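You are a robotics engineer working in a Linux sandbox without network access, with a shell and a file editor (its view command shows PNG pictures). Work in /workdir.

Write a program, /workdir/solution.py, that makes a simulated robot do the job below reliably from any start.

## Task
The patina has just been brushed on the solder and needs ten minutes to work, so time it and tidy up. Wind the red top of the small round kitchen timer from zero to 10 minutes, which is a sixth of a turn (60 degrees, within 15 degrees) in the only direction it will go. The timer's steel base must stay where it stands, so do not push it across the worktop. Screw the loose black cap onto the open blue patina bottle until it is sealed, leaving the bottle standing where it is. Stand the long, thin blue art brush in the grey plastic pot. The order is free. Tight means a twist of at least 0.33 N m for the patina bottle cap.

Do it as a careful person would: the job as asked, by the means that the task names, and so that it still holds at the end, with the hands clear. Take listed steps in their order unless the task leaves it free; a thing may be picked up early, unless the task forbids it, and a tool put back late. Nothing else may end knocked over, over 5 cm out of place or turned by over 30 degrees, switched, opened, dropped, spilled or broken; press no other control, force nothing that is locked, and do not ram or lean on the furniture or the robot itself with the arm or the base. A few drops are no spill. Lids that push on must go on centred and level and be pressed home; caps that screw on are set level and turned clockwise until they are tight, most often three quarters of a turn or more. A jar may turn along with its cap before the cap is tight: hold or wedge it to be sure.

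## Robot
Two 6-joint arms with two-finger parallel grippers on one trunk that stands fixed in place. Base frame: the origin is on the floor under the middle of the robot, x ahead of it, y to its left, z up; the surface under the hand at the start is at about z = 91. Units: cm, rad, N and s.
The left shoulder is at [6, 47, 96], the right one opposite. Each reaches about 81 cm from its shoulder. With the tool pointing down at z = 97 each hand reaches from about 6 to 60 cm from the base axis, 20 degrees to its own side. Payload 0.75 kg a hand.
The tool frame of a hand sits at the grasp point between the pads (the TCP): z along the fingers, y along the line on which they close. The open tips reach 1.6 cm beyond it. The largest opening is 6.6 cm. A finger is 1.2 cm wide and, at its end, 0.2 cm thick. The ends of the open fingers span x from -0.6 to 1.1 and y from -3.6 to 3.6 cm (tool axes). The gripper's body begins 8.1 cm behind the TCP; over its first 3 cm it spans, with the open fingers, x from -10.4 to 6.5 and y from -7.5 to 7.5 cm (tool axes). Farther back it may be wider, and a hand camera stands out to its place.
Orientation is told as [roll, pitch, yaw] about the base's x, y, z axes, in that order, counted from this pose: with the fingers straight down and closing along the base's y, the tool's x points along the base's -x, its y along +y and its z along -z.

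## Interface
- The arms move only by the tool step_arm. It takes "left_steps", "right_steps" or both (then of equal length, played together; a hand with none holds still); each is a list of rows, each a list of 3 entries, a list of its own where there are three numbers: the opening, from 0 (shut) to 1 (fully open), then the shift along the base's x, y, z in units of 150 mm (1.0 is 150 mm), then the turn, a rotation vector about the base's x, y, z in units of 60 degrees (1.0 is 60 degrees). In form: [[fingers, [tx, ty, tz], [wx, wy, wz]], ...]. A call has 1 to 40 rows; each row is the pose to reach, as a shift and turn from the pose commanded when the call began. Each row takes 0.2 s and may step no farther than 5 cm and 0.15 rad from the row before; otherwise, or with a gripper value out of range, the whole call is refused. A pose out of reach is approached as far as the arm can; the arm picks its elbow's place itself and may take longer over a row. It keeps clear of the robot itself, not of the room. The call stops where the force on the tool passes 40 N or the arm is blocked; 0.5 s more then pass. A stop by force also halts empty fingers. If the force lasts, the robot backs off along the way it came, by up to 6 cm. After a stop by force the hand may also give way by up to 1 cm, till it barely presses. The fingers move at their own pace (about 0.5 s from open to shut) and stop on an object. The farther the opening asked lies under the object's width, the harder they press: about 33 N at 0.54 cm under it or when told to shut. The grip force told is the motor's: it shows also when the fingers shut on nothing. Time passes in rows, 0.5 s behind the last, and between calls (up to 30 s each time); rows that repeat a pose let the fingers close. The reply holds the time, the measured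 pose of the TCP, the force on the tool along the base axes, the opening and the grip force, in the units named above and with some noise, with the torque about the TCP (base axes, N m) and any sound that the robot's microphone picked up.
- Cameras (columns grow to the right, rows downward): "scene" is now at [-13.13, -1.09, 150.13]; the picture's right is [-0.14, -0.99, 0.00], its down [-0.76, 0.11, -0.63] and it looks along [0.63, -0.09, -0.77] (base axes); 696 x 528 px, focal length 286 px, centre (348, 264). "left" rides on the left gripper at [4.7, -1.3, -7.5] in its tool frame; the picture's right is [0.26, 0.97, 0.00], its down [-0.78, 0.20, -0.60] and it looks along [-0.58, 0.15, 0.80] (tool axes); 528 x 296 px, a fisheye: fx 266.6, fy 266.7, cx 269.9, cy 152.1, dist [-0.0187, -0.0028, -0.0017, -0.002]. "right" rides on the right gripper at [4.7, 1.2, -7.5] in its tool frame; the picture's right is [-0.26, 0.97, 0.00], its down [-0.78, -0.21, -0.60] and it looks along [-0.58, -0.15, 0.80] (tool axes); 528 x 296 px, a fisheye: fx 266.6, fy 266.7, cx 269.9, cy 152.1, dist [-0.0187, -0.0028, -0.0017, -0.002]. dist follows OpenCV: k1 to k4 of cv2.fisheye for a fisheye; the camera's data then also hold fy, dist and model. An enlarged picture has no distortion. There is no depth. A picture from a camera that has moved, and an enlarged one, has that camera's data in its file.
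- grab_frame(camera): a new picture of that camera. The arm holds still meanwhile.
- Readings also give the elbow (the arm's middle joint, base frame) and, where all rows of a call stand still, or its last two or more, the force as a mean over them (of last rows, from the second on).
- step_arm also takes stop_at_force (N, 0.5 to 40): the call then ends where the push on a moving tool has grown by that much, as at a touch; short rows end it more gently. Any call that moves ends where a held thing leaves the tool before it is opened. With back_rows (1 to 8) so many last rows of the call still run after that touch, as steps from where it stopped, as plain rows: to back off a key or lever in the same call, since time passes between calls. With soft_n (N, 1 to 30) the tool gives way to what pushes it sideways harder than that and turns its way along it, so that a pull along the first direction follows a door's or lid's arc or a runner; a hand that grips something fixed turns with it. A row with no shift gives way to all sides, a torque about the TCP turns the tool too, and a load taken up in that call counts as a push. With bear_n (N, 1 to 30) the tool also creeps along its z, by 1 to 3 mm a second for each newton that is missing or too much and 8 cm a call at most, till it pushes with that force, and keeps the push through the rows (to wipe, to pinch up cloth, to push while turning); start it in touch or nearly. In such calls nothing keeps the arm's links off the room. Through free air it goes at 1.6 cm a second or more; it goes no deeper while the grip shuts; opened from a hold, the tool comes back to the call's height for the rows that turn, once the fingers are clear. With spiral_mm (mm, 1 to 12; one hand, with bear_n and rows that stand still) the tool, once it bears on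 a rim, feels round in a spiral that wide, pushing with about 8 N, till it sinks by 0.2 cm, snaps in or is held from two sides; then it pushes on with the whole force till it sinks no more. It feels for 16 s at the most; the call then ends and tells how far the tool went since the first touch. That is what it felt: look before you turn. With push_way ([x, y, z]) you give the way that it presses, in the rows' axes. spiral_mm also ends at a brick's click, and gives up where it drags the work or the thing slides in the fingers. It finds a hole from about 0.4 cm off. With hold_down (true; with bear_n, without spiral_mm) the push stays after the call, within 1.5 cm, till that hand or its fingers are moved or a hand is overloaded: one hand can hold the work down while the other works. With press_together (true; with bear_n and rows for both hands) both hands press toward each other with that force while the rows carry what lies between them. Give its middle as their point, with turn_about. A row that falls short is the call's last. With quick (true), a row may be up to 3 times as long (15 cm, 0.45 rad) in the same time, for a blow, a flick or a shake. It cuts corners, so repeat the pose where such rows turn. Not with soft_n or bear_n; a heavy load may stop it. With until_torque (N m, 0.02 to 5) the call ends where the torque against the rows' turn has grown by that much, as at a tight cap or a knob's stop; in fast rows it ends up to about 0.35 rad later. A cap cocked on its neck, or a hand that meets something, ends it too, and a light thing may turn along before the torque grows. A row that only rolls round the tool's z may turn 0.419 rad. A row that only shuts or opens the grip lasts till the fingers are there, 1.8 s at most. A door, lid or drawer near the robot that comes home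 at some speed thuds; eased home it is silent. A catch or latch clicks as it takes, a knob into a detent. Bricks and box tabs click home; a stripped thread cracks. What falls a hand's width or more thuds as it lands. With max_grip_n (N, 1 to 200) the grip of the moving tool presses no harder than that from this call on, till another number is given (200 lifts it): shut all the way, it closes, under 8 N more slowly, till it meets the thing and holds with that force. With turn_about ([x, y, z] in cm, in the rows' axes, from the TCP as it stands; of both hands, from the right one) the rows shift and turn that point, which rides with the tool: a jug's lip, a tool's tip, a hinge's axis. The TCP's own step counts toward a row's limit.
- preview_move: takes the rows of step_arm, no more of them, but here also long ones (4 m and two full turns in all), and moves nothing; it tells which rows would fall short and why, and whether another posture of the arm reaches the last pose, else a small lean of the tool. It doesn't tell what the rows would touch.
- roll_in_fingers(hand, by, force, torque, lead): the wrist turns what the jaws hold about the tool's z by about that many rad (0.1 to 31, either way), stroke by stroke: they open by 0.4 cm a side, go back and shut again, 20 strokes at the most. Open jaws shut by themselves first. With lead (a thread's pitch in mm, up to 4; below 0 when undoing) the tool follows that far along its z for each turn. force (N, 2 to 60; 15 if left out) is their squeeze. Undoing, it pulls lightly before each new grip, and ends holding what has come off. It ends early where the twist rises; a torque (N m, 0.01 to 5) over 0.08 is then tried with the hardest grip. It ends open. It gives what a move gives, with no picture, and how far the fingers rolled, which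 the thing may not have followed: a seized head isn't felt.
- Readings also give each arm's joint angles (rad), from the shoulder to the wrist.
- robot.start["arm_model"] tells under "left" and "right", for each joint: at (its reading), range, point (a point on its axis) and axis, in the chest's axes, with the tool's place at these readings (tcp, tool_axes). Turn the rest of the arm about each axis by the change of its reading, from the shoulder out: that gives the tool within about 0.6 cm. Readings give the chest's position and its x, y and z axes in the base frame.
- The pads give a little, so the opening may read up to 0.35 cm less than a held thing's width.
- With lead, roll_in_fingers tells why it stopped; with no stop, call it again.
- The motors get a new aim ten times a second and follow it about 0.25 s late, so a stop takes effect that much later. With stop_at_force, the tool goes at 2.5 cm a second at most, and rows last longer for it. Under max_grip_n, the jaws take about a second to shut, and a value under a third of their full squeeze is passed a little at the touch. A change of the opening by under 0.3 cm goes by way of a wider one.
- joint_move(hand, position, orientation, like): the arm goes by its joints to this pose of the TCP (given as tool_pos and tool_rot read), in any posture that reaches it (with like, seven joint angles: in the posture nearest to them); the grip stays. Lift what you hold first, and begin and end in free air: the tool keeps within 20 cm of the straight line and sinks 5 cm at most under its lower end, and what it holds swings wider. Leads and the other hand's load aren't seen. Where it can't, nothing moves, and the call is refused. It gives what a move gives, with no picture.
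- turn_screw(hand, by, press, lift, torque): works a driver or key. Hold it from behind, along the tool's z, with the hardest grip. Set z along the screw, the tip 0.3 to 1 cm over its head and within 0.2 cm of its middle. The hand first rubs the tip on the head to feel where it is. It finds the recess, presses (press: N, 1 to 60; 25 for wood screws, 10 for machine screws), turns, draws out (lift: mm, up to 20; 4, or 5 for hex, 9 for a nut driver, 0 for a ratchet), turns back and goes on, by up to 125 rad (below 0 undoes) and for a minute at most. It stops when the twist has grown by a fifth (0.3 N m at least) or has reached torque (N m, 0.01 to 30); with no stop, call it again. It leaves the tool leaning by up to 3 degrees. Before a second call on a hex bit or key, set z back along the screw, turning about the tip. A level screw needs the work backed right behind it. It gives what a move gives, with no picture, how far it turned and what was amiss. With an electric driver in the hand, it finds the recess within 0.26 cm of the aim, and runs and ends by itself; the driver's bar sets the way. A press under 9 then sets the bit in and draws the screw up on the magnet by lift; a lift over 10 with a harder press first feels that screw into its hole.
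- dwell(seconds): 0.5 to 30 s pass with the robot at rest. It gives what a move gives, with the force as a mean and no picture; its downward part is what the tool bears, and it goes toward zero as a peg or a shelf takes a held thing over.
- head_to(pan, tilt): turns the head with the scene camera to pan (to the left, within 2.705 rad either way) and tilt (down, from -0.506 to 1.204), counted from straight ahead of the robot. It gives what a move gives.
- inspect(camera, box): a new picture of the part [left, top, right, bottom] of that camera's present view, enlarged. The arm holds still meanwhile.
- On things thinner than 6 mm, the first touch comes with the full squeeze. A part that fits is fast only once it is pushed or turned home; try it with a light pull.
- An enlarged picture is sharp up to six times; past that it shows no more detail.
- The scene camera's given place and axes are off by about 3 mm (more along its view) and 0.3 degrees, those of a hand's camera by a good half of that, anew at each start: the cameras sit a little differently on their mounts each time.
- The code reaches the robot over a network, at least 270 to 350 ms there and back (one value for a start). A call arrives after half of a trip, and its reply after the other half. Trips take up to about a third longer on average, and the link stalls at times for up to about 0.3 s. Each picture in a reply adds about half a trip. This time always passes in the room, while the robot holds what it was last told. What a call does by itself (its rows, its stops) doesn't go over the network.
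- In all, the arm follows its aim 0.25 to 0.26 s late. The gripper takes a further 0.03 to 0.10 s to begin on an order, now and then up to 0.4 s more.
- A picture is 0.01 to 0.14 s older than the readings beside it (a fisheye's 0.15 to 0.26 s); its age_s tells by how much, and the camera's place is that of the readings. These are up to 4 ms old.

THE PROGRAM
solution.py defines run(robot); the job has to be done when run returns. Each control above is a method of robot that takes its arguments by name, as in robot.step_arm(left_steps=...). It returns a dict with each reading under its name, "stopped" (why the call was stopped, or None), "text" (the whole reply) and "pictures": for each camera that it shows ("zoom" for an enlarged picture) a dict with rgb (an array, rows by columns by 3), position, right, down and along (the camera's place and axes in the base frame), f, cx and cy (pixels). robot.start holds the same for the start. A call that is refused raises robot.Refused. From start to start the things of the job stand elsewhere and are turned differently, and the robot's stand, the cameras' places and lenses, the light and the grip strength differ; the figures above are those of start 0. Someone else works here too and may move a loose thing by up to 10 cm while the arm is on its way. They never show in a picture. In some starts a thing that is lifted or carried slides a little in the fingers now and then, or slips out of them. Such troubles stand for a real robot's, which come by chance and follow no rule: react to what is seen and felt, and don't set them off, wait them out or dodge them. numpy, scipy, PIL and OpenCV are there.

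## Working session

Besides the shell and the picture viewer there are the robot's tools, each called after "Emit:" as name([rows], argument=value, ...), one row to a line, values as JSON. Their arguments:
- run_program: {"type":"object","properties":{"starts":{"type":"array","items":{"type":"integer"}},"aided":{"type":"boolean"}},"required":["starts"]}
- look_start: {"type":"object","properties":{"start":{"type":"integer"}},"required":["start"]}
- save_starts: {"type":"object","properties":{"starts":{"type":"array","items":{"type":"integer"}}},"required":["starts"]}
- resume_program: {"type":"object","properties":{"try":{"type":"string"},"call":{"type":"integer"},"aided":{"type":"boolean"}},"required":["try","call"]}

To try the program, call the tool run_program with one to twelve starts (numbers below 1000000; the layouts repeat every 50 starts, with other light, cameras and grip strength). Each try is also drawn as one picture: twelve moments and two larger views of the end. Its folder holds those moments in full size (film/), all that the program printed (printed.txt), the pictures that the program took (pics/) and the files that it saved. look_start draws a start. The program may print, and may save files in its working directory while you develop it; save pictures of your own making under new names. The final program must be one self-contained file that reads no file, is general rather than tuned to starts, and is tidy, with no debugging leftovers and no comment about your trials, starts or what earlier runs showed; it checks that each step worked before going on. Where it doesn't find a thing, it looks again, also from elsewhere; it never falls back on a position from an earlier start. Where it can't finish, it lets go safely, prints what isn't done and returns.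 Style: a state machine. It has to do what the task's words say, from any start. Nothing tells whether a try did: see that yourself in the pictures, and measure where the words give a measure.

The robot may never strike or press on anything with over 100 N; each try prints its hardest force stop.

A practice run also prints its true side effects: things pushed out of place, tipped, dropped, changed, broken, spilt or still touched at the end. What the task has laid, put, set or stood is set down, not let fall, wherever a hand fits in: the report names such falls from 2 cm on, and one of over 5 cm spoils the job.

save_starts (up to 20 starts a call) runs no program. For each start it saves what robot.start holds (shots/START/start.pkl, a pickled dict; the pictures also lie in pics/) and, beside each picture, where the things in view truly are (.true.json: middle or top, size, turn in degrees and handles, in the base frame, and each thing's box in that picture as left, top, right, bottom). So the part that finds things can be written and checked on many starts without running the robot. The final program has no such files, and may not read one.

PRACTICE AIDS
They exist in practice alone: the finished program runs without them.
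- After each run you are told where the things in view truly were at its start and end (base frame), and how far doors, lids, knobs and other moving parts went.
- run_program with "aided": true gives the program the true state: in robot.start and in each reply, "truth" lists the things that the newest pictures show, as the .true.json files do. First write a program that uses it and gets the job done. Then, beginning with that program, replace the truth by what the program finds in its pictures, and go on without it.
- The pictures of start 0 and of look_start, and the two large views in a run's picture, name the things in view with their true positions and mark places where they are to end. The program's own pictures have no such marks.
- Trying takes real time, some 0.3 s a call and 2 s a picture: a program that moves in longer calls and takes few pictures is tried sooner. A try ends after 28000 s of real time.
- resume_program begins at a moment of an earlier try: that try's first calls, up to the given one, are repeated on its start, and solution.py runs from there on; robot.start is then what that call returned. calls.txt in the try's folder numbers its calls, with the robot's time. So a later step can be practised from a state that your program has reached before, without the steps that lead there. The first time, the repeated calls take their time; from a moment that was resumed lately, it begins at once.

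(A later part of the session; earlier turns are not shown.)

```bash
        """Draws a brush that lies too far off, or too awkwardly, to where it can be taken properly."""
        arm, brush = self.left, self.scene.brush
        plan = needed(plan_brush_pick(arm, brush, (12.0, 10.0, 8.0, 15.0, 6.0)), "reach the brush")
        pose, line = plan.poses[1], np.linspace(-1, BRUSH_LENGTH, 24)
        options = []
        for distance, way, angle in product((4, 6, 9, 12), np.linspace(-1.2, 1.2, 9), (0, -0.2, 0.2, -0.6, 0.6, -1.2, 1.2)):
            goal = pose.turned(angle, pose.p).shifted(-distance * heading(bearing("left", pose.p) + way))
            points = plan.held.moved(goal).at(line)
            balls = np.column_stack([points, np.full(len(line), 1.5)])
            if all(post_gap(balls, xy, *bulk[0]) > 0 for xy, bulk in self.rig.obstacles.values()):
                around = np.vstack([points + side * goal.R[:, 1] for side in (-1.5, 0, 1.5)])
                options.append((0.1 * distance + abs(angle) - 3 * self.rig.worktop.bare(around), goal))
        for _, goal in sorted(options, key=lambda option: option[0])[:60]:
            if (best_plan(arm, [Plan(0, [pose, pose.toward(goal, 0.5), goal, hovering(goal)])], BRUSH_OPENING)
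                    and cost_of(self.brush_plan(plan.held.moved(goal))) < 2.5):
                pose = self.grip_brush(plan)
                arm.glide([pose.shifted(1.2 * EZ), goal.shifted(1.2 * EZ), goal.shifted(0.1 * EZ)], free=False)
                arm.grip(BRUSH_OPENING)
                return State.SURVEY
        raise Setback("there is no better place for the brush")

    def stand_brush(self):
        arm, pot = self.left, self.scene.place("pot")
        plan = needed(plan_standing(arm, self.held_brush, pot), "stand the brush in the pot")
        self.approach(plan)
        if arm.width < 0.35:
            raise Setback("the brush has left the fingers")
        view = self.rig.close_up(above(pot, 15), 95.0)
        held = fit_held_brush(view, arm.pose, self.held_brush)
        trace("held brush", self.held_brush.tip, held and held.tip, fit_round(view, POT, pot), pot, truth("patina brush"))  # DEV
        held = held or self.held_brush
        axes = plan.poses[0].R
        poses = [Pose(tip - axes @ held.tip, axes) for tip in plan.tips]
        arm.glide(poses[:1])
        self.picked_up, arm.way_out = None, HOVER
        arm.glide(poses[1:], free=False)
        trace("in", arm.pose.p - poses[-1].p, self.rig.close_up(above(pot, 10), 95.0) and truth("patina brush", "brush pot"))  # DEV
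        arm.load = arm.load[:0]
        arm.grip(1.6)
        arm.grip(FULL_OPENING)
        return State.SURVEY

    # ------------------------------------------------------------ the timer

    def winding_plan(self, angle):
        return min((plan_winding(arm, self.scene.place("timer"), angle) for arm in (self.left, self.right)), key=cost_of)

    def read_dial(self):
        view = self.rig.close_up(above(self.scene.place("timer"), 4))
        xy, seen = fit_round(view, TIMER, self.scene.place("timer"))
        return Dial(view, xy) if seen > 0.7 else None

    def wind_timer(self):
        """Turns the top while bearing down on it, so that the worktop holds the base still."""
        scene = self.scene
        scene.find("timer")
        angle = TEN_MINUTES + np.radians(2 if "brush" in self.rig.obstacles else 5) - self.timer_reading()
        plan = needed(self.winding_plan(angle) or self.winding_plan(angle / 2), "wind the timer")
        arm, before = plan.arm, self.read_dial()
        pose = self.close_in(plan, FULL_OPENING, lambda view: timer_grasp(scene.sight(view, "timer"), plan.poses[0].R))
        self.squeeze(arm, "timer", 6.2)
        pose = pose.shifted((arm.pose.p - pose.p) * EZ)
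        start = arm.pose
        arc = [pose.turned(-share * plan.angle, scene.place("timer")) for share in np.linspace(0, 1, 16)]
        arm.glide(arc[:1], free=False, press=9)
        try:
            arm.glide(arc, hold=1, free=False, press=9)
        finally:
            turned = -rotvec(arm.pose.R @ start.R.T)[2]
            self.wound, self.wound_at = self.timer_reading() + turned, self.rig.readings["t"]
        trace("wound", np.degrees(turned), arm.reading("ft_force"), arm.pose.p - arc[-1].p)  # DEV
        arm.glide(arc[-1:], hold=0, free=False)
        arm.grip(FULL_OPENING)
        arm.park()
        after = self.read_dial()
        if before and after:
            self.wound += after.turn_since(before, turned) - turned
        trace("dial", np.degrees(self.wound), truth("timer dial", "kitchen timer"))  # DEV
        return State.SURVEY


def run(robot):
    Job(robot).run()
EOF
python3 - <<'EOF'
s=open('/workdir/src/things.py').read()
s=s.replace('''def likely_places(view, shape, count=3):
    """The places on the worktop, best first, where the shape's colour shows."""''','''def likely_places(view, shape, near=None):
    """The places on the worktop, or near one place, where the shape's colour shows best."""''')
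s=s.replace('''    return grid[peaks][np.argsort(-score[peaks])[:count]]''','''    if near is not None:
        peaks &= np.linalg.norm(grid - near, axis=-1) < 14
    return grid[peaks][np.argsort(-score[peaks])[:3]]''')
open('/workdir/src/things.py','w').write(s)
EOF
cat > dev/build.py <<'EOF'
"""build.py dev|final : joins the parts into solution.py"""
import sys,re
mode=sys.argv[1]; out=[]
for part in ('geo','cam','things','arm','plan','job'):
    lines=open(f'/workdir/src/{part}.py').read().split('\n')
    lines=[l for l in lines if not (l.endswith('# DEV') and (mode=='final' or 'import *' in l))]
    out.append('\n'.join(lines).strip('\n'))
s='\n\n\n'.join(out)+'\n'
if mode=='dev': s=s.replace('from tracing import',"import sys; sys.path.insert(0,'/workdir/src')\nfrom tracing import")
s=re.sub(r'\n{4,}','\n\n\n',s)
compile(s,'solution.py','exec'); open('/workdir/solution.py','w').write(s); print(len(s.split('\n')),'lines')
EOF
python3 dev/build.py dev
```

```text
1688 lines
```

Emit:
run_program(starts=[1,0], aided=true)

```text
start 1: the program crashed; ended at 14 s after 12 calls; force stops 0; side effects: none; picture: runs/017_start1/film.png
truly, at the start (base frame, cm): timer dial middle [43.3, 1.8, 95.8], turned to 0.0 degrees (shut 0.0, open 355.0); patina bottle middle [30.4, -15.2, 98.4], turned 90.0 degrees; patina brush middle [56.1, 40.3, 91.5], turned 178.0 degrees; brush pot top [33.9, 34.5, 91.4], turned 90.0 degrees; kitchen timer middle [43.3, 1.8, 92.7], turned -168.0 degrees; brush pot middle [33.9, 34.5, 96.0], turned 90.0 degrees; patina bottle cap middle [37.0, -25.0, 91.8], turned -90.0 degrees; heart suncatcher middle [54.3, 17.0, 91.2], turned -82.0 degrees; leaf suncatcher middle [56.9, 28.4, 91.2], turned -96.0 degrees;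 supply unit drawer middle [46.4, 13.0, 78.8], slid to 0.0 (shut 0.0, open 47.5)
truly, at the end (base frame, cm): timer dial middle [43.3, 1.8, 95.8], turned to 0.0 degrees (shut 0.0, open 355.0); patina bottle middle [30.4, -15.2, 98.4], turned 90.0 degrees; patina brush middle [56.1, 40.3, 91.5], turned 178.0 degrees; brush pot top [33.9, 34.5, 91.4], turned 90.0 degrees; kitchen timer middle [43.3, 1.8, 92.7], turned -168.0 degrees; brush pot middle [33.9, 34.5, 96.0], turned 90.0 degrees; grinder switch middle [50.9, 74.4, 95.7], turned to -7.0 degrees (shut -7.0, open 7.0); patina bottle cap middle [37.0, -25.0, 91.8], turned -90.0 degrees
truly, parts that move: timer dial turns from 0 (shut) to 355 (open) degrees: 0 at the start, 0 to 0 on the way, 0 at the end; supply unit drawer slides from 0 (shut) to 475 (open) mm: 0 at the start, 0 to 0 on the way, 0 at the end; towel unit drawer slides from 0 (shut) to 475 (open) mm: 0 at the start, 0 to 0 on the way, 0 at the end; grinder switch turns from -7 (shut) to 7 (open) degrees: -7 at the start, -7 to -7 on the way, -7 at the end
Traceback (most recent call last):
  File "solution.py", line 1687, in run
    Job(robot).run()
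    ~~~~~~~~~~~~~~^^
  File "solution.py", line 1281, in run
    state = getattr(self, state.name.lower())()
  File "solution.py", line 1305, in survey
    self.scene.survey()
    ~~~~~~~~~~~~~~~~~^^
  File "solution.py", line 1156, in survey
    self.spot(name, rig.overview, rig.close_up)
    ~~~~~~~~~^^^^^^^^^^^^^^^^^^^^^^^^^^^^^^^^^^
  File "solution.py", line 1166, in spot
    fits = [(*fit_round(zoom, shape, fit_round(zoom, shape, guess, 1.3 * radius)[0], 0.8), shape)
                                     ~~~~~~~~~^^^^^^^^^^^^^^^^^^^^^^^^^^^^^^^^^^
  File "solution.py", line 424, in fit_round
    per_cm = view.focal[0] / np.linalg.norm(above(xy, shape.height) - view.pose.p)
                                                      ^^^^^^^^^^^^
AttributeError: 'Round' object has no attribute 'height'

start 0: the program crashed; ended at 14 s after 12 calls; force stops 0; side effects: none; picture: runs/017_start0/film.png
truly, at the start (base frame, cm): timer dial middle [36.9, 5.0, 95.8], turned to 0.0 degrees (shut 0.0, open 355.0); patina bottle middle [50.2, -22.7, 98.4], turned -128.0 degrees; patina brush middle [68.0, 33.5, 91.5], turned -2.0 degrees; brush pot top [44.2, 29.3, 91.4], turned -25.0 degrees; kitchen timer middle [36.9, 5.0, 92.7], turned 146.0 degrees; brush pot middle [44.2, 29.3, 96.0], turned -25.0 degrees; patina bottle cap middle [42.0, -30.0, 91.8], turned -90.0 degrees; heart suncatcher middle [59.3, 12.0, 91.2], turned -82.0 degrees; leaf suncatcher middle [61.9, 23.4, 91.2], turned -96.0 degrees; supply unit drawer middle [51.4, 8.0, 78.8], slid to 0.0 (shut 0.0, open 47.5)
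truly, at the end (base frame, cm): timer dial middle [36.9, 5.0, 95.8], turned to 0.0 degrees (shut 0.0, open 355.0); patina bottle middle [50.2, -22.7, 98.4], turned -128.0 degrees; patina brush middle [68.0, 33.5, 91.5], turned -2.0 degrees; brush pot top [44.2, 29.3, 91.4], turned -25.0 degrees; kitchen timer middle [36.9, 5.0, 92.7], turned 146.0 degrees; brush pot middle [44.2, 29.3, 96.0], turned -25.0 degrees; patina bottle cap middle [42.0, -30.0, 91.8], turned -90.0 degrees; grinder switch middle [55.9, 69.4, 95.7], turned to -7.0 degrees (shut -7.0, open 7.0)
truly, parts that move: timer dial turns from 0 (shut) to 355 (open) degrees: 0 at the start, 0 to 0 on the way, 0 at the end; supply unit drawer slides from 0 (shut) to 475 (open) mm: 0 at the start, 0 to 0 on the way, 0 at the end; grinder switch turns from -7 (shut) to 7 (open) degrees: -7 at the start, -7 to -7 on the way, -7 at the end; towel unit drawer slides from 0 (shut) to 475 (open) mm: 0 at the start, 0 to 0 on the way, 0 at the end
Traceback (most recent call last):
  File "solution.py", line 1687, in run
    Job(robot).run()
    ~~~~~~~~~~~~~~^^
  File "solution.py", line 1281, in run
    state = getattr(self, state.name.lower())()
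  File "solution.py", line 1305, in survey
    self.scene.survey()
    ~~~~~~~~~~~~~~~~~^^
  File "solution.py", line 1156, in survey
    self.spot(name, rig.overview, rig.close_up)
    ~~~~~~~~~^^^^^^^^^^^^^^^^^^^^^^^^^^^^^^^^^^
  File "solution.py", line 1166, in spot
    fits = [(*fit_round(zoom, shape, fit_round(zoom, shape, guess, 1.3 * radius)[0], 0.8), shape)
                                     ~~~~~~~~~^^^^^^^^^^^^^^^^^^^^^^^^^^^^^^^^^^
  File "solution.py", line 424, in fit_round
    per_cm = view.focal[0] / np.linalg.norm(above(xy, shape.height) - view.pose.p)
                                                      ^^^^^^^^^^^^
AttributeError: 'Round' object has no attribute 'height'
```

```bash
cd /workdir && ls && wc -l src/*.py dev/*.py && cat src/geo.py src/cam.py
```

```text
dev
pics
runs
shots
solution.py
src
start0
   312 src/arm.py
   168 src/cam.py
   148 src/geo.py
   571 src/job.py
   184 src/plan.py
   305 src/things.py
    23 src/tracing.py
    11 dev/build.py
    41 dev/common.py
    47 dev/exp1.py
    55 dev/exp10.py
    27 dev/exp2.py
    31 dev/exp3.py
    37 dev/exp4.py
    33 dev/exp5.py
    45 dev/exp6.py
    15 dev/exp7.py
    13 dev/exp8.py
    22 dev/exp9.py
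    12 dev/fake.py
    14 dev/layouts.py
    11 dev/mont.py
    13 dev/t.py
    43 dev/t_cal.py
    15 dev/t_loc.py
    30 dev/t_prof.py
    15 dev/tab.py
    23 dev/util.py
  2264 total
from contextlib import contextmanager, suppress
from enum import Enum, auto
from itertools import product, takewhile

import cv2
import numpy as np
from scipy.optimize import least_squares
from scipy.spatial.transform import Rotation

# ---------------------------------------------------------------- geometry

TABLE_Z = 91.0
EX, EY, EZ = np.eye(3)
DOWN = np.diag([-1.0, 1.0, -1.0])
SIDE = {"left": 1.0, "right": -1.0}
OTHER = {"left": "right", "right": "left"}
FULL_OPENING = 6.6

UPPER_ARM, FOREARM, HAND_LENGTH = 30.585, 30.0, 19.973
UPPER_ARM_ELEVATION = 1.3749
JOINT_LOW = np.array([-3.054, -1.815, 0.035, -3.054, -1.832, -3.054])
JOINT_HIGH = np.array([3.054, 1.221, 3.106, 3.054, 2.199, 3.054])


def turn(vector):
    return Rotation.from_rotvec(np.asarray(vector, float)).as_matrix()


def rotvec(matrix):
    return Rotation.from_matrix(matrix).as_rotvec()


def unit(vector):
    return np.asarray(vector, float) / np.linalg.norm(vector, axis=-1, keepdims=True)


def heading(angle):
    return np.array([np.cos(angle), np.sin(angle), 0.0])


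def wrap(angle):
    return (angle + np.pi) % (2 * np.pi) - np.pi


def above(xy, height):
    return np.array([xy[0], xy[1], TABLE_Z + height])


def rot_x(a):
    c, s = np.cos(a), np.sin(a)
    return np.array([[1, 0, 0], [0, c, -s], [0, s, c]])


def rot_y(a):
    c, s = np.cos(a), np.sin(a)
    return np.array([[c, 0, s], [0, 1, 0], [-s, 0, c]])


def rot_z(a):
    c, s = np.cos(a), np.sin(a)
    return np.array([[c, -s, 0], [s, c, 0], [0, 0, 1]])


def tool_axes(yaw, tilt=0.0):
    """Fingers closing level, leaning from straight down by tilt toward the heading yaw."""
    return rot_z(yaw) @ rot_y(-tilt) @ DOWN


class Pose:
    """A rigid transform: position p and axes R."""

    def __init__(self, p, R):
        self.p, self.R = np.array(p, float), np.array(R, float)

    def __matmul__(self, other):
        return Pose(self.p + self.R @ other.p, self.R @ other.R)

    def __call__(self, points):
        return np.asarray(points, float) @ self.R.T + self.p

    def inv(self):
        return Pose(-self.R.T @ self.p, self.R.T)

    def shifted(self, vector):
        return Pose(self.p + vector, self.R)

    def turned(self, angle, xy):
        """This pose turned about the upright through xy."""
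        return Pose(above(xy, 0) + rot_z(angle) @ (self.p - above(xy, 0)), rot_z(angle) @ self.R)

    def toward(self, other, share):
        return Pose(self.p + share * (other.p - self.p),
                    turn(share * rotvec(other.R @ self.R.T)) @ self.R)

    def gap(self, other):
        return np.linalg.norm(other.p - self.p), np.linalg.norm(rotvec(other.R @ self.R.T))


CAMERA_MOUNT = {"left": Pose([4.71, -1.245, -7.6], turn([-0.5436, -0.4184, 1.2640])),
                "right": Pose([4.71, 1.245, -7.6], turn([-0.4480, -0.5821, 1.7592]))}
FLANGE = rot_y(-np.pi / 2) @ DOWN


def shoulder(hand):
    return np.array([6.0, 47.0 * SIDE[hand], 96.0])


def bearing(hand, point):
    """Heading from the hand's shoulder to a point."""
    origin = shoulder(hand)
    return np.arctan2(point[1] - origin[1], point[0] - origin[0])


def arm_points(hand, q):
    """Elbow, wrist and tool pose at the joint angles q."""
    s = -SIDE[hand]
    waist = rot_z(s * q[0])
    elbow = shoulder(hand) + UPPER_ARM * (waist @ rot_y(q[1] - UPPER_ARM_ELEVATION))[:, 0]
    forearm = waist @ rot_y(q[1] + q[2] - np.pi / 2)
    wrist = elbow + FOREARM * forearm[:, 0]
    axes = forearm @ rot_x(s * q[3]) @ rot_y(q[4]) @ rot_x(s * q[5]) @ FLANGE
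    return elbow, wrist, Pose(wrist + HAND_LENGTH * axes[:, 2], axes)


def postures(hand, pose):
    """The two sets of joint angles (wrist flipped or not) for a pose; none if it is too far."""
    s = -SIDE[hand]
    w = pose.p - HAND_LENGTH * pose.R[:, 2] - shoulder(hand)
    reach = np.linalg.norm(w)
    if not 5.0 < reach < UPPER_ARM + FOREARM:
        return []
    azimuth = np.arctan2(w[1], w[0])
    elevation = np.arcsin(w[2] / reach)
    at_shoulder = np.arccos((UPPER_ARM ** 2 + reach ** 2 - FOREARM ** 2) / (2 * UPPER_ARM * reach))
    at_wrist = np.arccos((FOREARM ** 2 + reach ** 2 - UPPER_ARM ** 2) / (2 * FOREARM * reach))
    q1 = UPPER_ARM_ELEVATION - elevation - at_shoulder
    q2 = np.pi / 2 - q1 - elevation + at_wrist
    m = (rot_z(azimuth) @ rot_y(at_wrist - elevation)).T @ pose.R @ FLANGE.T
    bend = np.arccos(np.clip(m[0, 0], -1, 1))
    roll, spin = np.arctan2(m[1, 0], -m[2, 0]), np.arctan2(m[0, 1], m[0, 2])
    return [np.array([s * azimuth, q1, q2, s * roll, bend, s * spin]),
            np.array([s * azimuth, q1, q2, s * wrap(roll + np.pi), -bend, s * wrap(spin + np.pi)])]


def joint_margin(q):
    return min(np.min(q - JOINT_LOW), np.min(JOINT_HIGH - q))

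from tracing import trace, trace_call, trace_follow, truth  # DEV
from geo import *  # DEV

# ---------------------------------------------------------------- cameras


class View:
    """A picture with the model of its camera (pinhole or fisheye)."""

    def __init__(self, picture):
        self.rgb = np.ascontiguousarray(picture["rgb"], dtype=np.uint8)
        axes = np.column_stack([picture["right"], picture["down"], picture["along"]])
        self.pose = self.told = Pose(picture["position"], turn(rotvec(axes)))
        self.focal = np.array([picture["f"], picture.get("fy", picture["f"])], float)
        self.centre = np.array([picture["cx"], picture["cy"]], float) - 0.5
        self.dist = picture["dist"] if picture.get("model") == "fisheye" else None
        self.size = np.array(self.rgb.shape[1::-1])
        self.hues = None

    def bend(self, theta):
        return theta * (1 + sum(k * theta ** (2 * i + 2) for i, k in enumerate(self.dist)))

    def project(self, points):
        local = (np.asarray(points, float) - self.pose.p) @ self.pose.R
        if self.dist is None:
            return local[..., :2] / np.maximum(local[..., 2:], 1e-3) * self.focal + self.centre
        radius = np.linalg.norm(local[..., :2], axis=-1, keepdims=True) + 1e-9
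        theta = np.minimum(np.arctan2(radius, local[..., 2:]), 1.45)
        return local[..., :2] / radius * self.bend(theta) * self.focal + self.centre

    def rays(self, pixels):
        """Unit directions, in the base frame, through the pixels."""
        flat = (np.asarray(pixels, float) - self.centre) / self.focal
        if self.dist is not None:
            radius = np.linalg.norm(flat, axis=-1, keepdims=True) + 1e-9
            table = np.linspace(0, 1.4, 1400)
            flat = flat / radius * np.tan(np.interp(radius, self.bend(table), table))
        local = np.concatenate([flat, np.ones_like(flat[..., :1])], axis=-1)
        return local / np.linalg.norm(local, axis=-1, keepdims=True) @ self.pose.R.T

    def on_plane(self, pixels, height=0.0):
        """Where the pixels' rays meet the level that lies this high over the worktop."""
        rays = self.rays(pixels)
        return self.pose.p + rays * (TABLE_Z + height - self.pose.p[2]) / np.minimum(rays[..., 2:], -1e-3)

    def shows(self, pixels, border=2):
        return np.all((pixels >= border) & (pixels < self.size - 1 - border), axis=-1)


def sample(image, pixels):
    pixels = np.asarray(pixels, np.float32)
    return cv2.remap(image, pixels[..., 0], pixels[..., 1], cv2.INTER_LINEAR,
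                     borderMode=cv2.BORDER_REPLICATE)


def is_brown(rgb):
    r, g, b = np.moveaxis(rgb.astype(np.float32), -1, 0)
    return (r > 1.35 * b) & (g > 0.58 * r) & (g < r) & (g > 1.15 * b) & (r > 50)


def speckle(gray):
    """The grain of a picture, free of its lighting."""
    gray = np.log(gray + 20.0)
    return cv2.GaussianBlur(gray, (0, 0), 0.9) - cv2.GaussianBlur(gray, (0, 0), 4.0)


class WorktopMap:
    """The worktop's speckle as the head sees it, from which a hand camera gets its true pose."""

    CELL = 0.1
    LOW = np.array([10.0, -65.0])
    SHAPE = (850, 1350)
    HALF_PATCH = 11

    def __init__(self):
        self.grain = np.zeros(self.SHAPE, np.float32)
        self.granite = np.zeros(self.SHAPE, np.float32)

    def points(self, cells):
        xy = self.LOW + np.asarray(cells, float) * self.CELL
        return np.concatenate([xy, np.full_like(xy[..., :1], TABLE_Z)], axis=-1)

    def flatten(self, view, low, high):
        """The view's grain laid out on the map's cells from low to high, and where it is valid."""
        cells = np.stack(np.mgrid[low[0]:high[0], low[1]:high[1]], axis=-1)
        pixels = view.project(self.points(cells))
        gray = cv2.cvtColor(view.rgb, cv2.COLOR_RGB2GRAY).astype(np.float32)
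        flat = sample(cv2.GaussianBlur(gray, (0, 0), 0.6), pixels)
        return speckle(flat), view.shows(pixels) & (cv2.blur(flat, (9, 9)) > 30)

    def add(self, view):
        grain, valid = self.flatten(view, (0, 0), self.SHAPE)
        valid = cv2.erode(valid.astype(np.uint8), np.ones((7, 7), np.uint8)) > 0
        self.grain[valid] = grain[valid]
        pixels = np.round(view.project(self.points(np.argwhere(valid)))).astype(int)
        self.granite[valid] = is_brown(cv2.blur(view.rgb, (9, 9)))[pixels[:, 1], pixels[:, 0]]

    def bare(self, points):
        """The share of the points under which the head saw the bare worktop."""
        cells = (np.asarray(points)[None, :, :2] - self.LOW) / self.CELL
        return float(np.mean(sample(self.granite, cells[..., ::-1])))

    def matches(self, view, search):
        """Pairs of a ray in the camera's own frame and the worktop point seen along it."""
        half, pad = self.HALF_PATCH, self.HALF_PATCH + search
        height = view.pose.p[2] - TABLE_Z
        span = min(14.0 + 1.0 * height, 42.0)
        middle = (view.pose.p[:2] - self.LOW) / self.CELL
        low = np.maximum(middle - span / self.CELL, search).astype(int)
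        high = np.minimum(middle + span / self.CELL, np.array(self.SHAPE) - search - 1).astype(int)
        if np.any(high - low < 4 * half):
            return np.zeros((0, 3)), np.zeros((0, 3))
        grain, valid = self.flatten(view, low, high)
        valid = cv2.erode(valid.astype(np.uint8), np.ones((2 * half + 1,) * 2, np.uint8), borderValue=0)
        stride = max(6, int(np.sqrt(valid.sum() / 350)))
        seen, true = [], []
        for i, j in np.argwhere(valid[::stride, ::stride]) * stride:
            row, column = low + (i, j)
            score = cv2.matchTemplate(self.grain[row - pad:row + pad + 1, column - pad:column + pad + 1],
                                      grain[i - half:i + half + 1, j - half:j + half + 1],
                                      cv2.TM_CCOEFF_NORMED)
            a, b = np.unravel_index(np.argmax(score), score.shape)
            if score[a, b] > 0.55 and 0 < a < 2 * search and 0 < b < 2 * search:
                seen.append((row, column))
                true.append((row + a - search + peak_offset(*score[a - 1:a + 2, b]),
                             column + b - search + peak_offset(*score[a, b - 1:b + 2])))
        if not seen:
            return np.zeros((0, 3)), np.zeros((0, 3))
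        rays = view.pose.inv()(self.points(seen))
        return rays / np.linalg.norm(rays, axis=1, keepdims=True), self.points(true)

    def locate(self, view):
        """Corrects the view's pose; tells whether enough of the worktop was recognised."""
        guess = view.pose
        height = guess.p[2] - TABLE_Z
        for search, tolerance in ((int(25 + 1.6 * height), 0.25), (6, 0.1)):
            rays, points = self.matches(view, search)
            agree = None
            if len(rays) >= 14:
                agree = cv2.findHomography(rays[:, :2] / rays[:, 2:], points[:, :2], cv2.RANSAC,
                                           tolerance, maxIters=5000)[1]
            if agree is None or agree.sum() < 14:
                view.pose = guess
                return False
            keep = agree.ravel() > 0
            view.pose, scatter = fit_camera(view.pose, rays[keep], points[keep])
            self.info = (len(rays), int(keep.sum()), round(scatter, 4))  # DEV
        shift, angle = guess.gap(view.pose)
        if scatter > 0.004 or shift > 4.0 or angle > 0.25:
            view.pose = guess
            return False
        return True


def peak_offset(before, peak, after):
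    return 0.5 * (after - before) / np.maximum(2 * peak - before - after, 1e-6)


def fit_camera(guess, rays, points):
    def posed(x):
        return Pose(guess.p + x[:3], turn(x[3:]) @ guess.R)

    def misfit(x):
        local = posed(x).inv()(points)
        return (local / np.linalg.norm(local, axis=1, keepdims=True) - rays).ravel()

    fit = least_squares(misfit, np.zeros(6), loss="soft_l1", f_scale=0.001, x_scale=[1, 1, 1, .05, .05, .05])
    return posed(fit.x), float(np.sqrt(np.mean(fit.fun ** 2) * 3))
```

```bash
cd /workdir && cat src/things.py
```

```text
from cam import *  # DEV

# ---------------------------------------------------------------- finding the things


def ramp(value, low, high):
    return np.clip((value - low) / (high - low), 0.0, 1.0)


def hues(view):
    """How much each pixel has of each thing's colour, after balancing on the worktop's brown."""
    if view.hues is None:
        pixels = view.rgb[::3, ::3].astype(np.float32)
        brown = is_brown(pixels)
        neutral = np.float32([180, 135, 80])
        gain = neutral / (np.median(pixels[brown], axis=0) + 1) if brown.sum() > 300 else np.float32(1)
        balanced = cv2.GaussianBlur(view.rgb.astype(np.float32) * gain, (0, 0), 0.6)
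        r, g, b = np.log(balanced + 15).transpose(2, 0, 1)
        view.hues = {
            "red": ramp(r - g, 0.5, 1.1) * ramp(b - g, -0.9, -0.5),
            "blue": ramp(b - r, 0.05, 0.45) * ramp(g - r, 0.0, 0.15) * ramp(b, 3.8, 4.3),
            "grey": ramp(b - r, -0.6, -0.25) * ramp(b - r, 0.45, 0.25) * ramp(abs(r - g), 0.3, 0.18)
                    * ramp(g, 3.9, 4.3) * ramp(g, 5.55, 5.25),
            "black": ramp(np.maximum(balanced[..., 0], balanced[..., 2]), 135, 55),
            "shade": ramp(g, 5.5, 4.2),
        }
    return view.hues


class Round:
    """An upright thing of revolution.

    core: colour, radius and height of a ball that fills its most telling part.
    parts: convex parts, each a colour and rings (radius, height).
    bulk: cylinders (radius, height) that enclose it.
    """

    def __init__(self, core, parts, bulk):
        self.core, self.parts, self.bulk = core, parts, bulk


BOTTLE_SHOULDER = ("blue", [(2.55, 9.55), (2.52, 10.6), (1.66, 12.1)])
TIMER = Round(("red", 2.5, 5.5), [("red", [(3.1, 4.85), (2.86, 5.55), (1.9, 6.2)])], [(3.1, 6.2)])
CAP = Round(("black", 1.55, 0.8), [("black", [(1.55, 0.1), (1.52, 1.58)])], [(1.55, 1.6)])
POT = Round(("grey", 3.2, 5.5), [("grey", [(2.8, 0.2), (3.68, 9.9)])], [(3.7, 10.0)])
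OPEN_BOTTLE = Round(("blue", 2.2, 11.3),
                    [BOTTLE_SHOULDER, ("blue", [(1.23, 13.22), (1.22, 14.83)]),
                     ("black", [(1.5, 13.0), (1.55, 13.13)]), ("shade", [(1.09, 14.83)])],
                    [(2.6, 11.5), (1.6, 14.8)])
CAPPED_BOTTLE = Round(("blue", 2.2, 11.3), [BOTTLE_SHOULDER, ("black", [(1.55, 13.05), (1.52, 15.3)])],
                      [(2.6, 11.5), (1.6, 15.4)])


def circle(xy, radius, height, count=48):
    angles = np.arange(count) * 2 * np.pi / count
    return above(xy, height) + radius * np.column_stack([np.cos(angles), np.sin(angles), 0 * angles])


def outline(view, points, count=48):
    """Evenly spaced points on the outline of a convex solid, and its normals in the picture."""
    pixels = view.project(points)
    order = cv2.convexHull(pixels.astype(np.float32), returnPoints=False).ravel()
    order = np.append(order, order[0])
    run = np.append(0, np.cumsum(np.linalg.norm(np.diff(pixels[order], axis=0), axis=1)))
    steps = np.arange(count) * run[-1] / count
    edge = np.column_stack([np.interp(steps, run, axis) for axis in points[order].T])
    pixels = view.project(edge)
    tangent = np.roll(pixels, -1, axis=0) - np.roll(pixels, 1, axis=0)
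    normals = tangent[:, ::-1] * (1, -1)
    return edge, normals / (np.linalg.norm(normals, axis=1, keepdims=True) + 1e-9)


def edge_strength(image, pixels, normals, offsets, width):
    """How much the image drops from inside to outside at each offset along each normal."""
    def at(shift):
        return sample(image, pixels[:, None] + normals[:, None] * (offsets + shift)[None, :, None])

    return sum(at(-k * width) - at(k * width) for k in (0.35, 0.7, 1.0)) / 3


def colour_patch(view, shape, xy):
    """How well the view shows a patch of the shape's colour and size at each place of a grid."""
    colour, radius, height = shape.core
    centres = np.concatenate([xy, np.full_like(xy[..., :1], TABLE_Z + height)], axis=-1)
    across = unit(np.cross(centres - view.pose.p, EX))
    upward = unit(np.cross(centres - view.pose.p, across))
    score = 0.0
    for angle in np.arange(8) * np.pi / 4:
        spoke = radius * (np.cos(angle) * across + np.sin(angle) * upward)
        inner, outer = view.project(centres + 0.55 * spoke), view.project(centres + 1.7 * spoke)
        score += (sample(hues(view)[colour], inner) - sample(hues(view)[colour], outer)) * view.shows(inner)
    return score / 8


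def likely_places(view, shape, near=None):
    """The places on the worktop, or near one place, where the shape's colour shows best."""
    grid = np.stack(np.mgrid[18:72:0.5, -54:56:0.5], axis=-1)
    score = cv2.GaussianBlur(colour_patch(view, shape, grid), (0, 0), 1.0)
    peaks = (score == cv2.dilate(score, np.ones((15, 15)))) & (score > 0.2)
    if near is not None:
        peaks &= np.linalg.norm(grid - near, axis=-1) < 14
    return grid[peaks][np.argsort(-score[peaks])[:3]]


def fit_round(view, shape, xy, search=1.5):
    """Fits a shape's outline near xy. Gives its place and the share of the outline that is seen."""
    xy = np.array(xy[:2], float)
    per_cm = view.focal[0] / np.linalg.norm(above(xy, shape.height) - view.pose.p)
    width = max(2.0, 0.12 * per_cm)
    for reach in (search, 0.25, 0.06):
        steps = np.linspace(-reach, reach, 25)
        shifts = np.stack(np.meshgrid(steps, steps), axis=-1).reshape(-1, 2)
        offsets = np.linspace(-2.5, 2.5, 121) * reach * per_cm
        scores = []
        for colour, rings in shape.parts:
            edge, normals = outline(view, np.vstack([circle(xy, *ring) for ring in rings]))
            pixels = view.project(edge)
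            strength = edge_strength(hues(view)[colour], pixels, normals, offsets,
                                     max(width, reach * per_cm / 6))
            strength *= view.shows(pixels)[:, None]
            slope = np.column_stack([np.sum((view.project(edge + 0.1 * axis) - pixels) * normals, axis=1)
                                     for axis in (EX, EY)]) / 0.1
            index = np.clip(np.round(slope @ shifts.T / (offsets[1] - offsets[0])) + 60, 0, 120)
            scores.append(np.take_along_axis(strength, index.astype(int), axis=1))
        scores = np.maximum(np.vstack(scores), 0)
        best = np.argmax(scores.sum(axis=0))
        xy = xy + shifts[best]
    return xy, float(np.mean(scores[:, best] > 0.22))


def fit_held_cap(view, guess, closing_axis):
    """Fits the pose of the cap (origin under its middle) that is held across the closing axis."""
    image = cv2.GaussianBlur(np.log(view.rgb.astype(np.float32) + 25), (0, 0), 1.0)
    angles = np.arange(72) * np.pi / 36
    spokes = np.column_stack([np.cos(angles), np.sin(angles), 0 * angles])
    sight = unit(guess(EZ) - view.pose.p)
    near = spokes @ unit((guess.R.T @ -sight) * (1, 1, 0)) > 0.6
    model = np.vstack([1.52 * spokes + 1.57 * EZ, 1.55 * spokes[near] + 0.03 * EZ])
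    along = np.cross(EZ, np.vstack([spokes, spokes[near]]))
    across = np.cross(sight, closing_axis)
    per_cm = view.focal[0] / np.linalg.norm(guess(EZ) - view.pose.p)

    def moved(pose, x):
        axes = turn(closing_axis * x[3]) @ pose.R
        return Pose(pose(EZ) + x[0] * across + x[1] * closing_axis + x[2] * sight - axes[:, 2], axes)

    pose = guess
    for reach, counts in (((0.9, 0.45, 0.6, 0.0), (37, 19, 7, 1)), ((0.08, 0.06, 0.3, 0.2), (9, 7, 9, 11)),
                          ((0.03, 0.02, 0.12, 0.06), (9, 7, 9, 9))):
        shifts = np.stack(np.meshgrid(*[np.linspace(-r, r, n) for r, n in zip(reach, counts)]), -1).reshape(-1, 4)
        pixels = view.project(pose(model))
        normals = (view.project(pose(model + 0.02 * along)) - pixels)[:, ::-1] * (1, -1)
        normals /= np.linalg.norm(normals, axis=1, keepdims=True)
        slope = np.column_stack([np.sum((view.project(moved(pose, step)(model)) - pixels) * normals, axis=1)
                                 for step in np.eye(4) * 0.02]) / 0.02
        wanted = slope @ shifts.T
        offsets = np.linspace(-1, 1, 201) * np.abs(wanted).max()
        width = max(0.045, reach[0] / 12) * per_cm
        strength = np.linalg.norm(edge_strength(image, pixels, normals, offsets, width), axis=-1)
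        index = np.round(wanted / (offsets[1] - offsets[0])).astype(int) + 100
        scores = np.take_along_axis(np.sqrt(strength), index, axis=1)
        best = np.argmax(scores.sum(axis=0))
        pose = moved(pose, shifts[best])
    return pose, float(np.mean(scores[:, best] > 0.4))



BRUSH_LENGTH, HANDLE_LENGTH, BRUSH_RADIUS = 22.5, 16.6, 0.45


class Brush:
    """The tip of the brush's handle and the direction from it to the bristles."""

    def __init__(self, tip, axis):
        self.tip, self.axis = np.array(tip, float), unit(axis)

    def at(self, distance):
        return self.tip + np.multiply.outer(distance, self.axis)

    def moved(self, pose):
        return Brush(pose(self.tip), pose.R @ self.axis)


def find_brush(view, height=BRUSH_RADIUS):
    """The brush lying at this height, known by its tapering blue handle, and how much of that shows."""
    _, labels, stats, _ = cv2.connectedComponentsWithStats((hues(view)["blue"] > 0.5).astype(np.uint8))
    best, longest = None, 6.0
    for label in np.flatnonzero(stats[1:, cv2.CC_STAT_AREA] > 60) + 1:
        pixels = np.argwhere(labels == label)[:, ::-1]
        points = view.on_plane(pixels, height)
        middle = points.mean(axis=0)
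        axis = np.linalg.eigh(np.cov(points.T))[1][:, -1]
        side = np.cross(EZ, axis)
        along = (points - middle) @ axis
        length = np.ptp(along)
        if not longest < length < HANDLE_LENGTH + 2.5:
            continue
        off = (points - middle) @ side * abs(unit(np.cross(axis, middle - view.pose.p)) @ side)
        part = np.minimum((along - along.min()) / length * 8, 7).astype(int)
        widths = np.array([np.sqrt(12 * np.sum(off[part == k] ** 2) / max(np.sum(part == k), 1)) for k in range(8)])
        if widths[1:4].sum() > widths[4:7].sum():
            axis, along, widths = -axis, -along, widths[::-1]
        if length > HANDLE_LENGTH - 1.0:
            start = (along.min() + along.max() - HANDLE_LENGTH) / 2
        else:
            start = along.min() if widths[0] < 0.42 else along.max() - HANDLE_LENGTH
        from_tip = along.min() - start + (np.arange(8) + 0.5) / 8 * length
        excess = widths - np.interp(from_tip, [0, 13.5, HANDLE_LENGTH], [0.3, 0.9, 0.8])
        if abs(excess.mean()) < 0.22 and excess.std() < 0.06:
            best, longest = Brush(middle + start * axis, axis), length
    return best, longest if best else 0.0


def handle_shows(view, brush, distances):
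    """How much the brush's line looks like a thin blue stick at these distances from its tip."""
    points = brush.at(distances)[None]
    side = unit(np.cross(brush.axis, points - view.pose.p))
    on, left, right = [sample(hues(view)["blue"], view.project(points + k * side)) for k in (0, 0.9, -0.9)]
    return np.clip(on - np.maximum(left, right), 0, 1)[0]


def fit_held_brush(view, tool, held):
    """The brush in the tool's frame, allowing for a slide and a swivel between the pads; None if unseen."""
    pads = held.at(-held.tip[0] / held.axis[0])
    distances = np.arange(-3.0, HANDLE_LENGTH + 3.0, 0.25)
    sign = np.where((distances > 0) & (distances < HANDLE_LENGTH), 1, -1)
    side = unit(np.cross(tool.R @ held.axis, tool.p - view.pose.p))
    fits = []
    for slide, swivel, aside in product(np.linspace(-3, 3, 21), np.linspace(-0.5, 0.5, 41), np.linspace(-0.6, 0.6, 5)):
        axis = rot_y(swivel) @ held.axis
        guess = Brush(pads - (np.linalg.norm(pads - held.tip) + slide) * axis, axis)
        shows = handle_shows(view, guess.moved(tool.shifted(aside * side)), distances)
        fits.append((shows @ sign - 0.8 * abs(slide) - 20 * abs(swivel) - 2 * abs(aside),
                     np.mean(shows[(distances > 0.3) & (distances < 4)]), guess))
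    _, tip_shows, best = max(fits, key=lambda fit: fit[0])
    return best if tip_shows > 0.6 else None


def stands_in_pot(view, pot):
    """Whether a blue handle shows in the pot's mouth and rises out of it."""
    mouth = np.array([circle(pot, radius, 10.0, 120) for radius in np.arange(0.2, 3.4, 0.15)])
    in_mouth = np.mean(sample(hues(view)["blue"], view.project(mouth)))
    rising = max(np.mean(handle_shows(view, Brush(foot, rim - foot), np.linspace(11.5, 15.5, 12)))
                 for foot in circle(pot, 2.2, 0.5, 12) for rim in circle(pot, 3.0, 10.0, 48))
    trace("   in pot", in_mouth, rising)  # DEV
    return in_mouth > 0.01 and rising > 0.7


def timer_side(view, xy, heights):
    """The side of the timer that faces the camera, unrolled at two columns a degree."""
    facing = np.arctan2(*(view.pose.p[:2] - xy)[::-1])
    spokes = np.array([heading(facing + angle) for angle in np.radians(np.arange(-66, 66, 0.5))])
    points = np.array([above(xy, height) + 3.1 * spokes for height in heights])
    return np.log(sample(view.rgb, view.project(points)).astype(np.float32) + 20)


class Dial:
    """The marks on the timer's scale, and the angle of the base's pointer if that is in sight."""

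    def __init__(self, view, xy):
        scale = timer_side(view, xy, np.linspace(3.6, 4.7, 23))[..., 1]
        self.marks = cv2.GaussianBlur(scale, (0, 0), 3.0, sigmaY=1.5) - cv2.blur(scale, (45, 5))
        base = timer_side(view, xy, np.linspace(2.4, 3.0, 7)).mean(axis=0)
        redness = base[:, 0] - base[:, 1]
        seen = redness.max() > np.median(redness) + 0.4
        self.pointer = np.radians(np.argmax(redness) / 2) if seen else None

    def turn_since(self, earlier, expected):
        """How far the scale has turned clockwise on the base; as its marks repeat, near ties go to expected."""
        shifts = np.arange(-40, 161)
        size = self.marks.shape[1]
        match = np.array([np.corrcoef(earlier.marks[:, max(k, 0):size + min(k, 0)].ravel(),
                                      self.marks[:, max(-k, 0):size - max(k, 0)].ravel())[0, 1] for k in shifts])
        angles = np.radians(shifts / 2)
        trace("   dial", [(shifts[i] / 2, round(match[i], 2)) for i in np.argsort(-match) if match[i] == match[max(i - 16, 0):i + 16].max()][:3], self.pointer, earlier.pointer)  # DEV
        turned = angles[np.argmax(match + 0.3 * (np.abs(angles - expected) < np.radians(8)))]
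        if self.pointer is not None and earlier.pointer is not None:
            turned -= earlier.pointer - self.pointer
        return float(turned)


def fit_mount(view, hand):
    """Where a hand's camera sits, from the outline of its fully open fingertips; None if unclear."""
    nominal = CAMERA_MOUNT[hand]
    points, normals = [], []
    for side, (front, back) in ((-SIDE[hand], (0.31, 0.41)), (SIDE[hand], (0.25, 0.72))):
        corners = np.array([[0.83 - front, 4.29], [0.83, 3.29], [-0.19, 3.35], [-1.19, 3.35 + back]])
        for a, b in zip(corners, corners[1:]):
            inward = unit([b[1] - a[1], a[0] - b[0]])
            points += [(x, side * y, 1.6) for x, y in np.linspace(a, b, 12)[1:-1]]
            normals += [(inward[0], side * inward[1], 0.0)] * 10
    points, normals = np.array(points), np.array(normals)
    light = np.log(view.rgb[..., 0].astype(np.float32) + 60)
    view.pose = nominal
    shift = np.zeros(3)
    for reach in (0.6, 0.1):
        steps = np.linspace(-reach, reach, 21)
        shifts = shift + np.stack(np.meshgrid(steps, steps, steps), axis=-1).reshape(-1, 1, 3)
        contrast = sum(sample(light, view.project(points - shifts - gap * normals))
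                       - sample(light, view.project(points - shifts + gap * normals)) for gap in (0.03, 0.07))
        best = np.argmax(np.clip(contrast, 0, 2).sum(axis=1))
        shift = shifts[best, 0]
    sight = unit(1.6 * EZ - nominal.p)
    shift = shift - 0.6 * (shift @ sight) * sight
    return nominal.shifted(shift) if np.mean(contrast[best] > 0.5) > 0.75 else None
```

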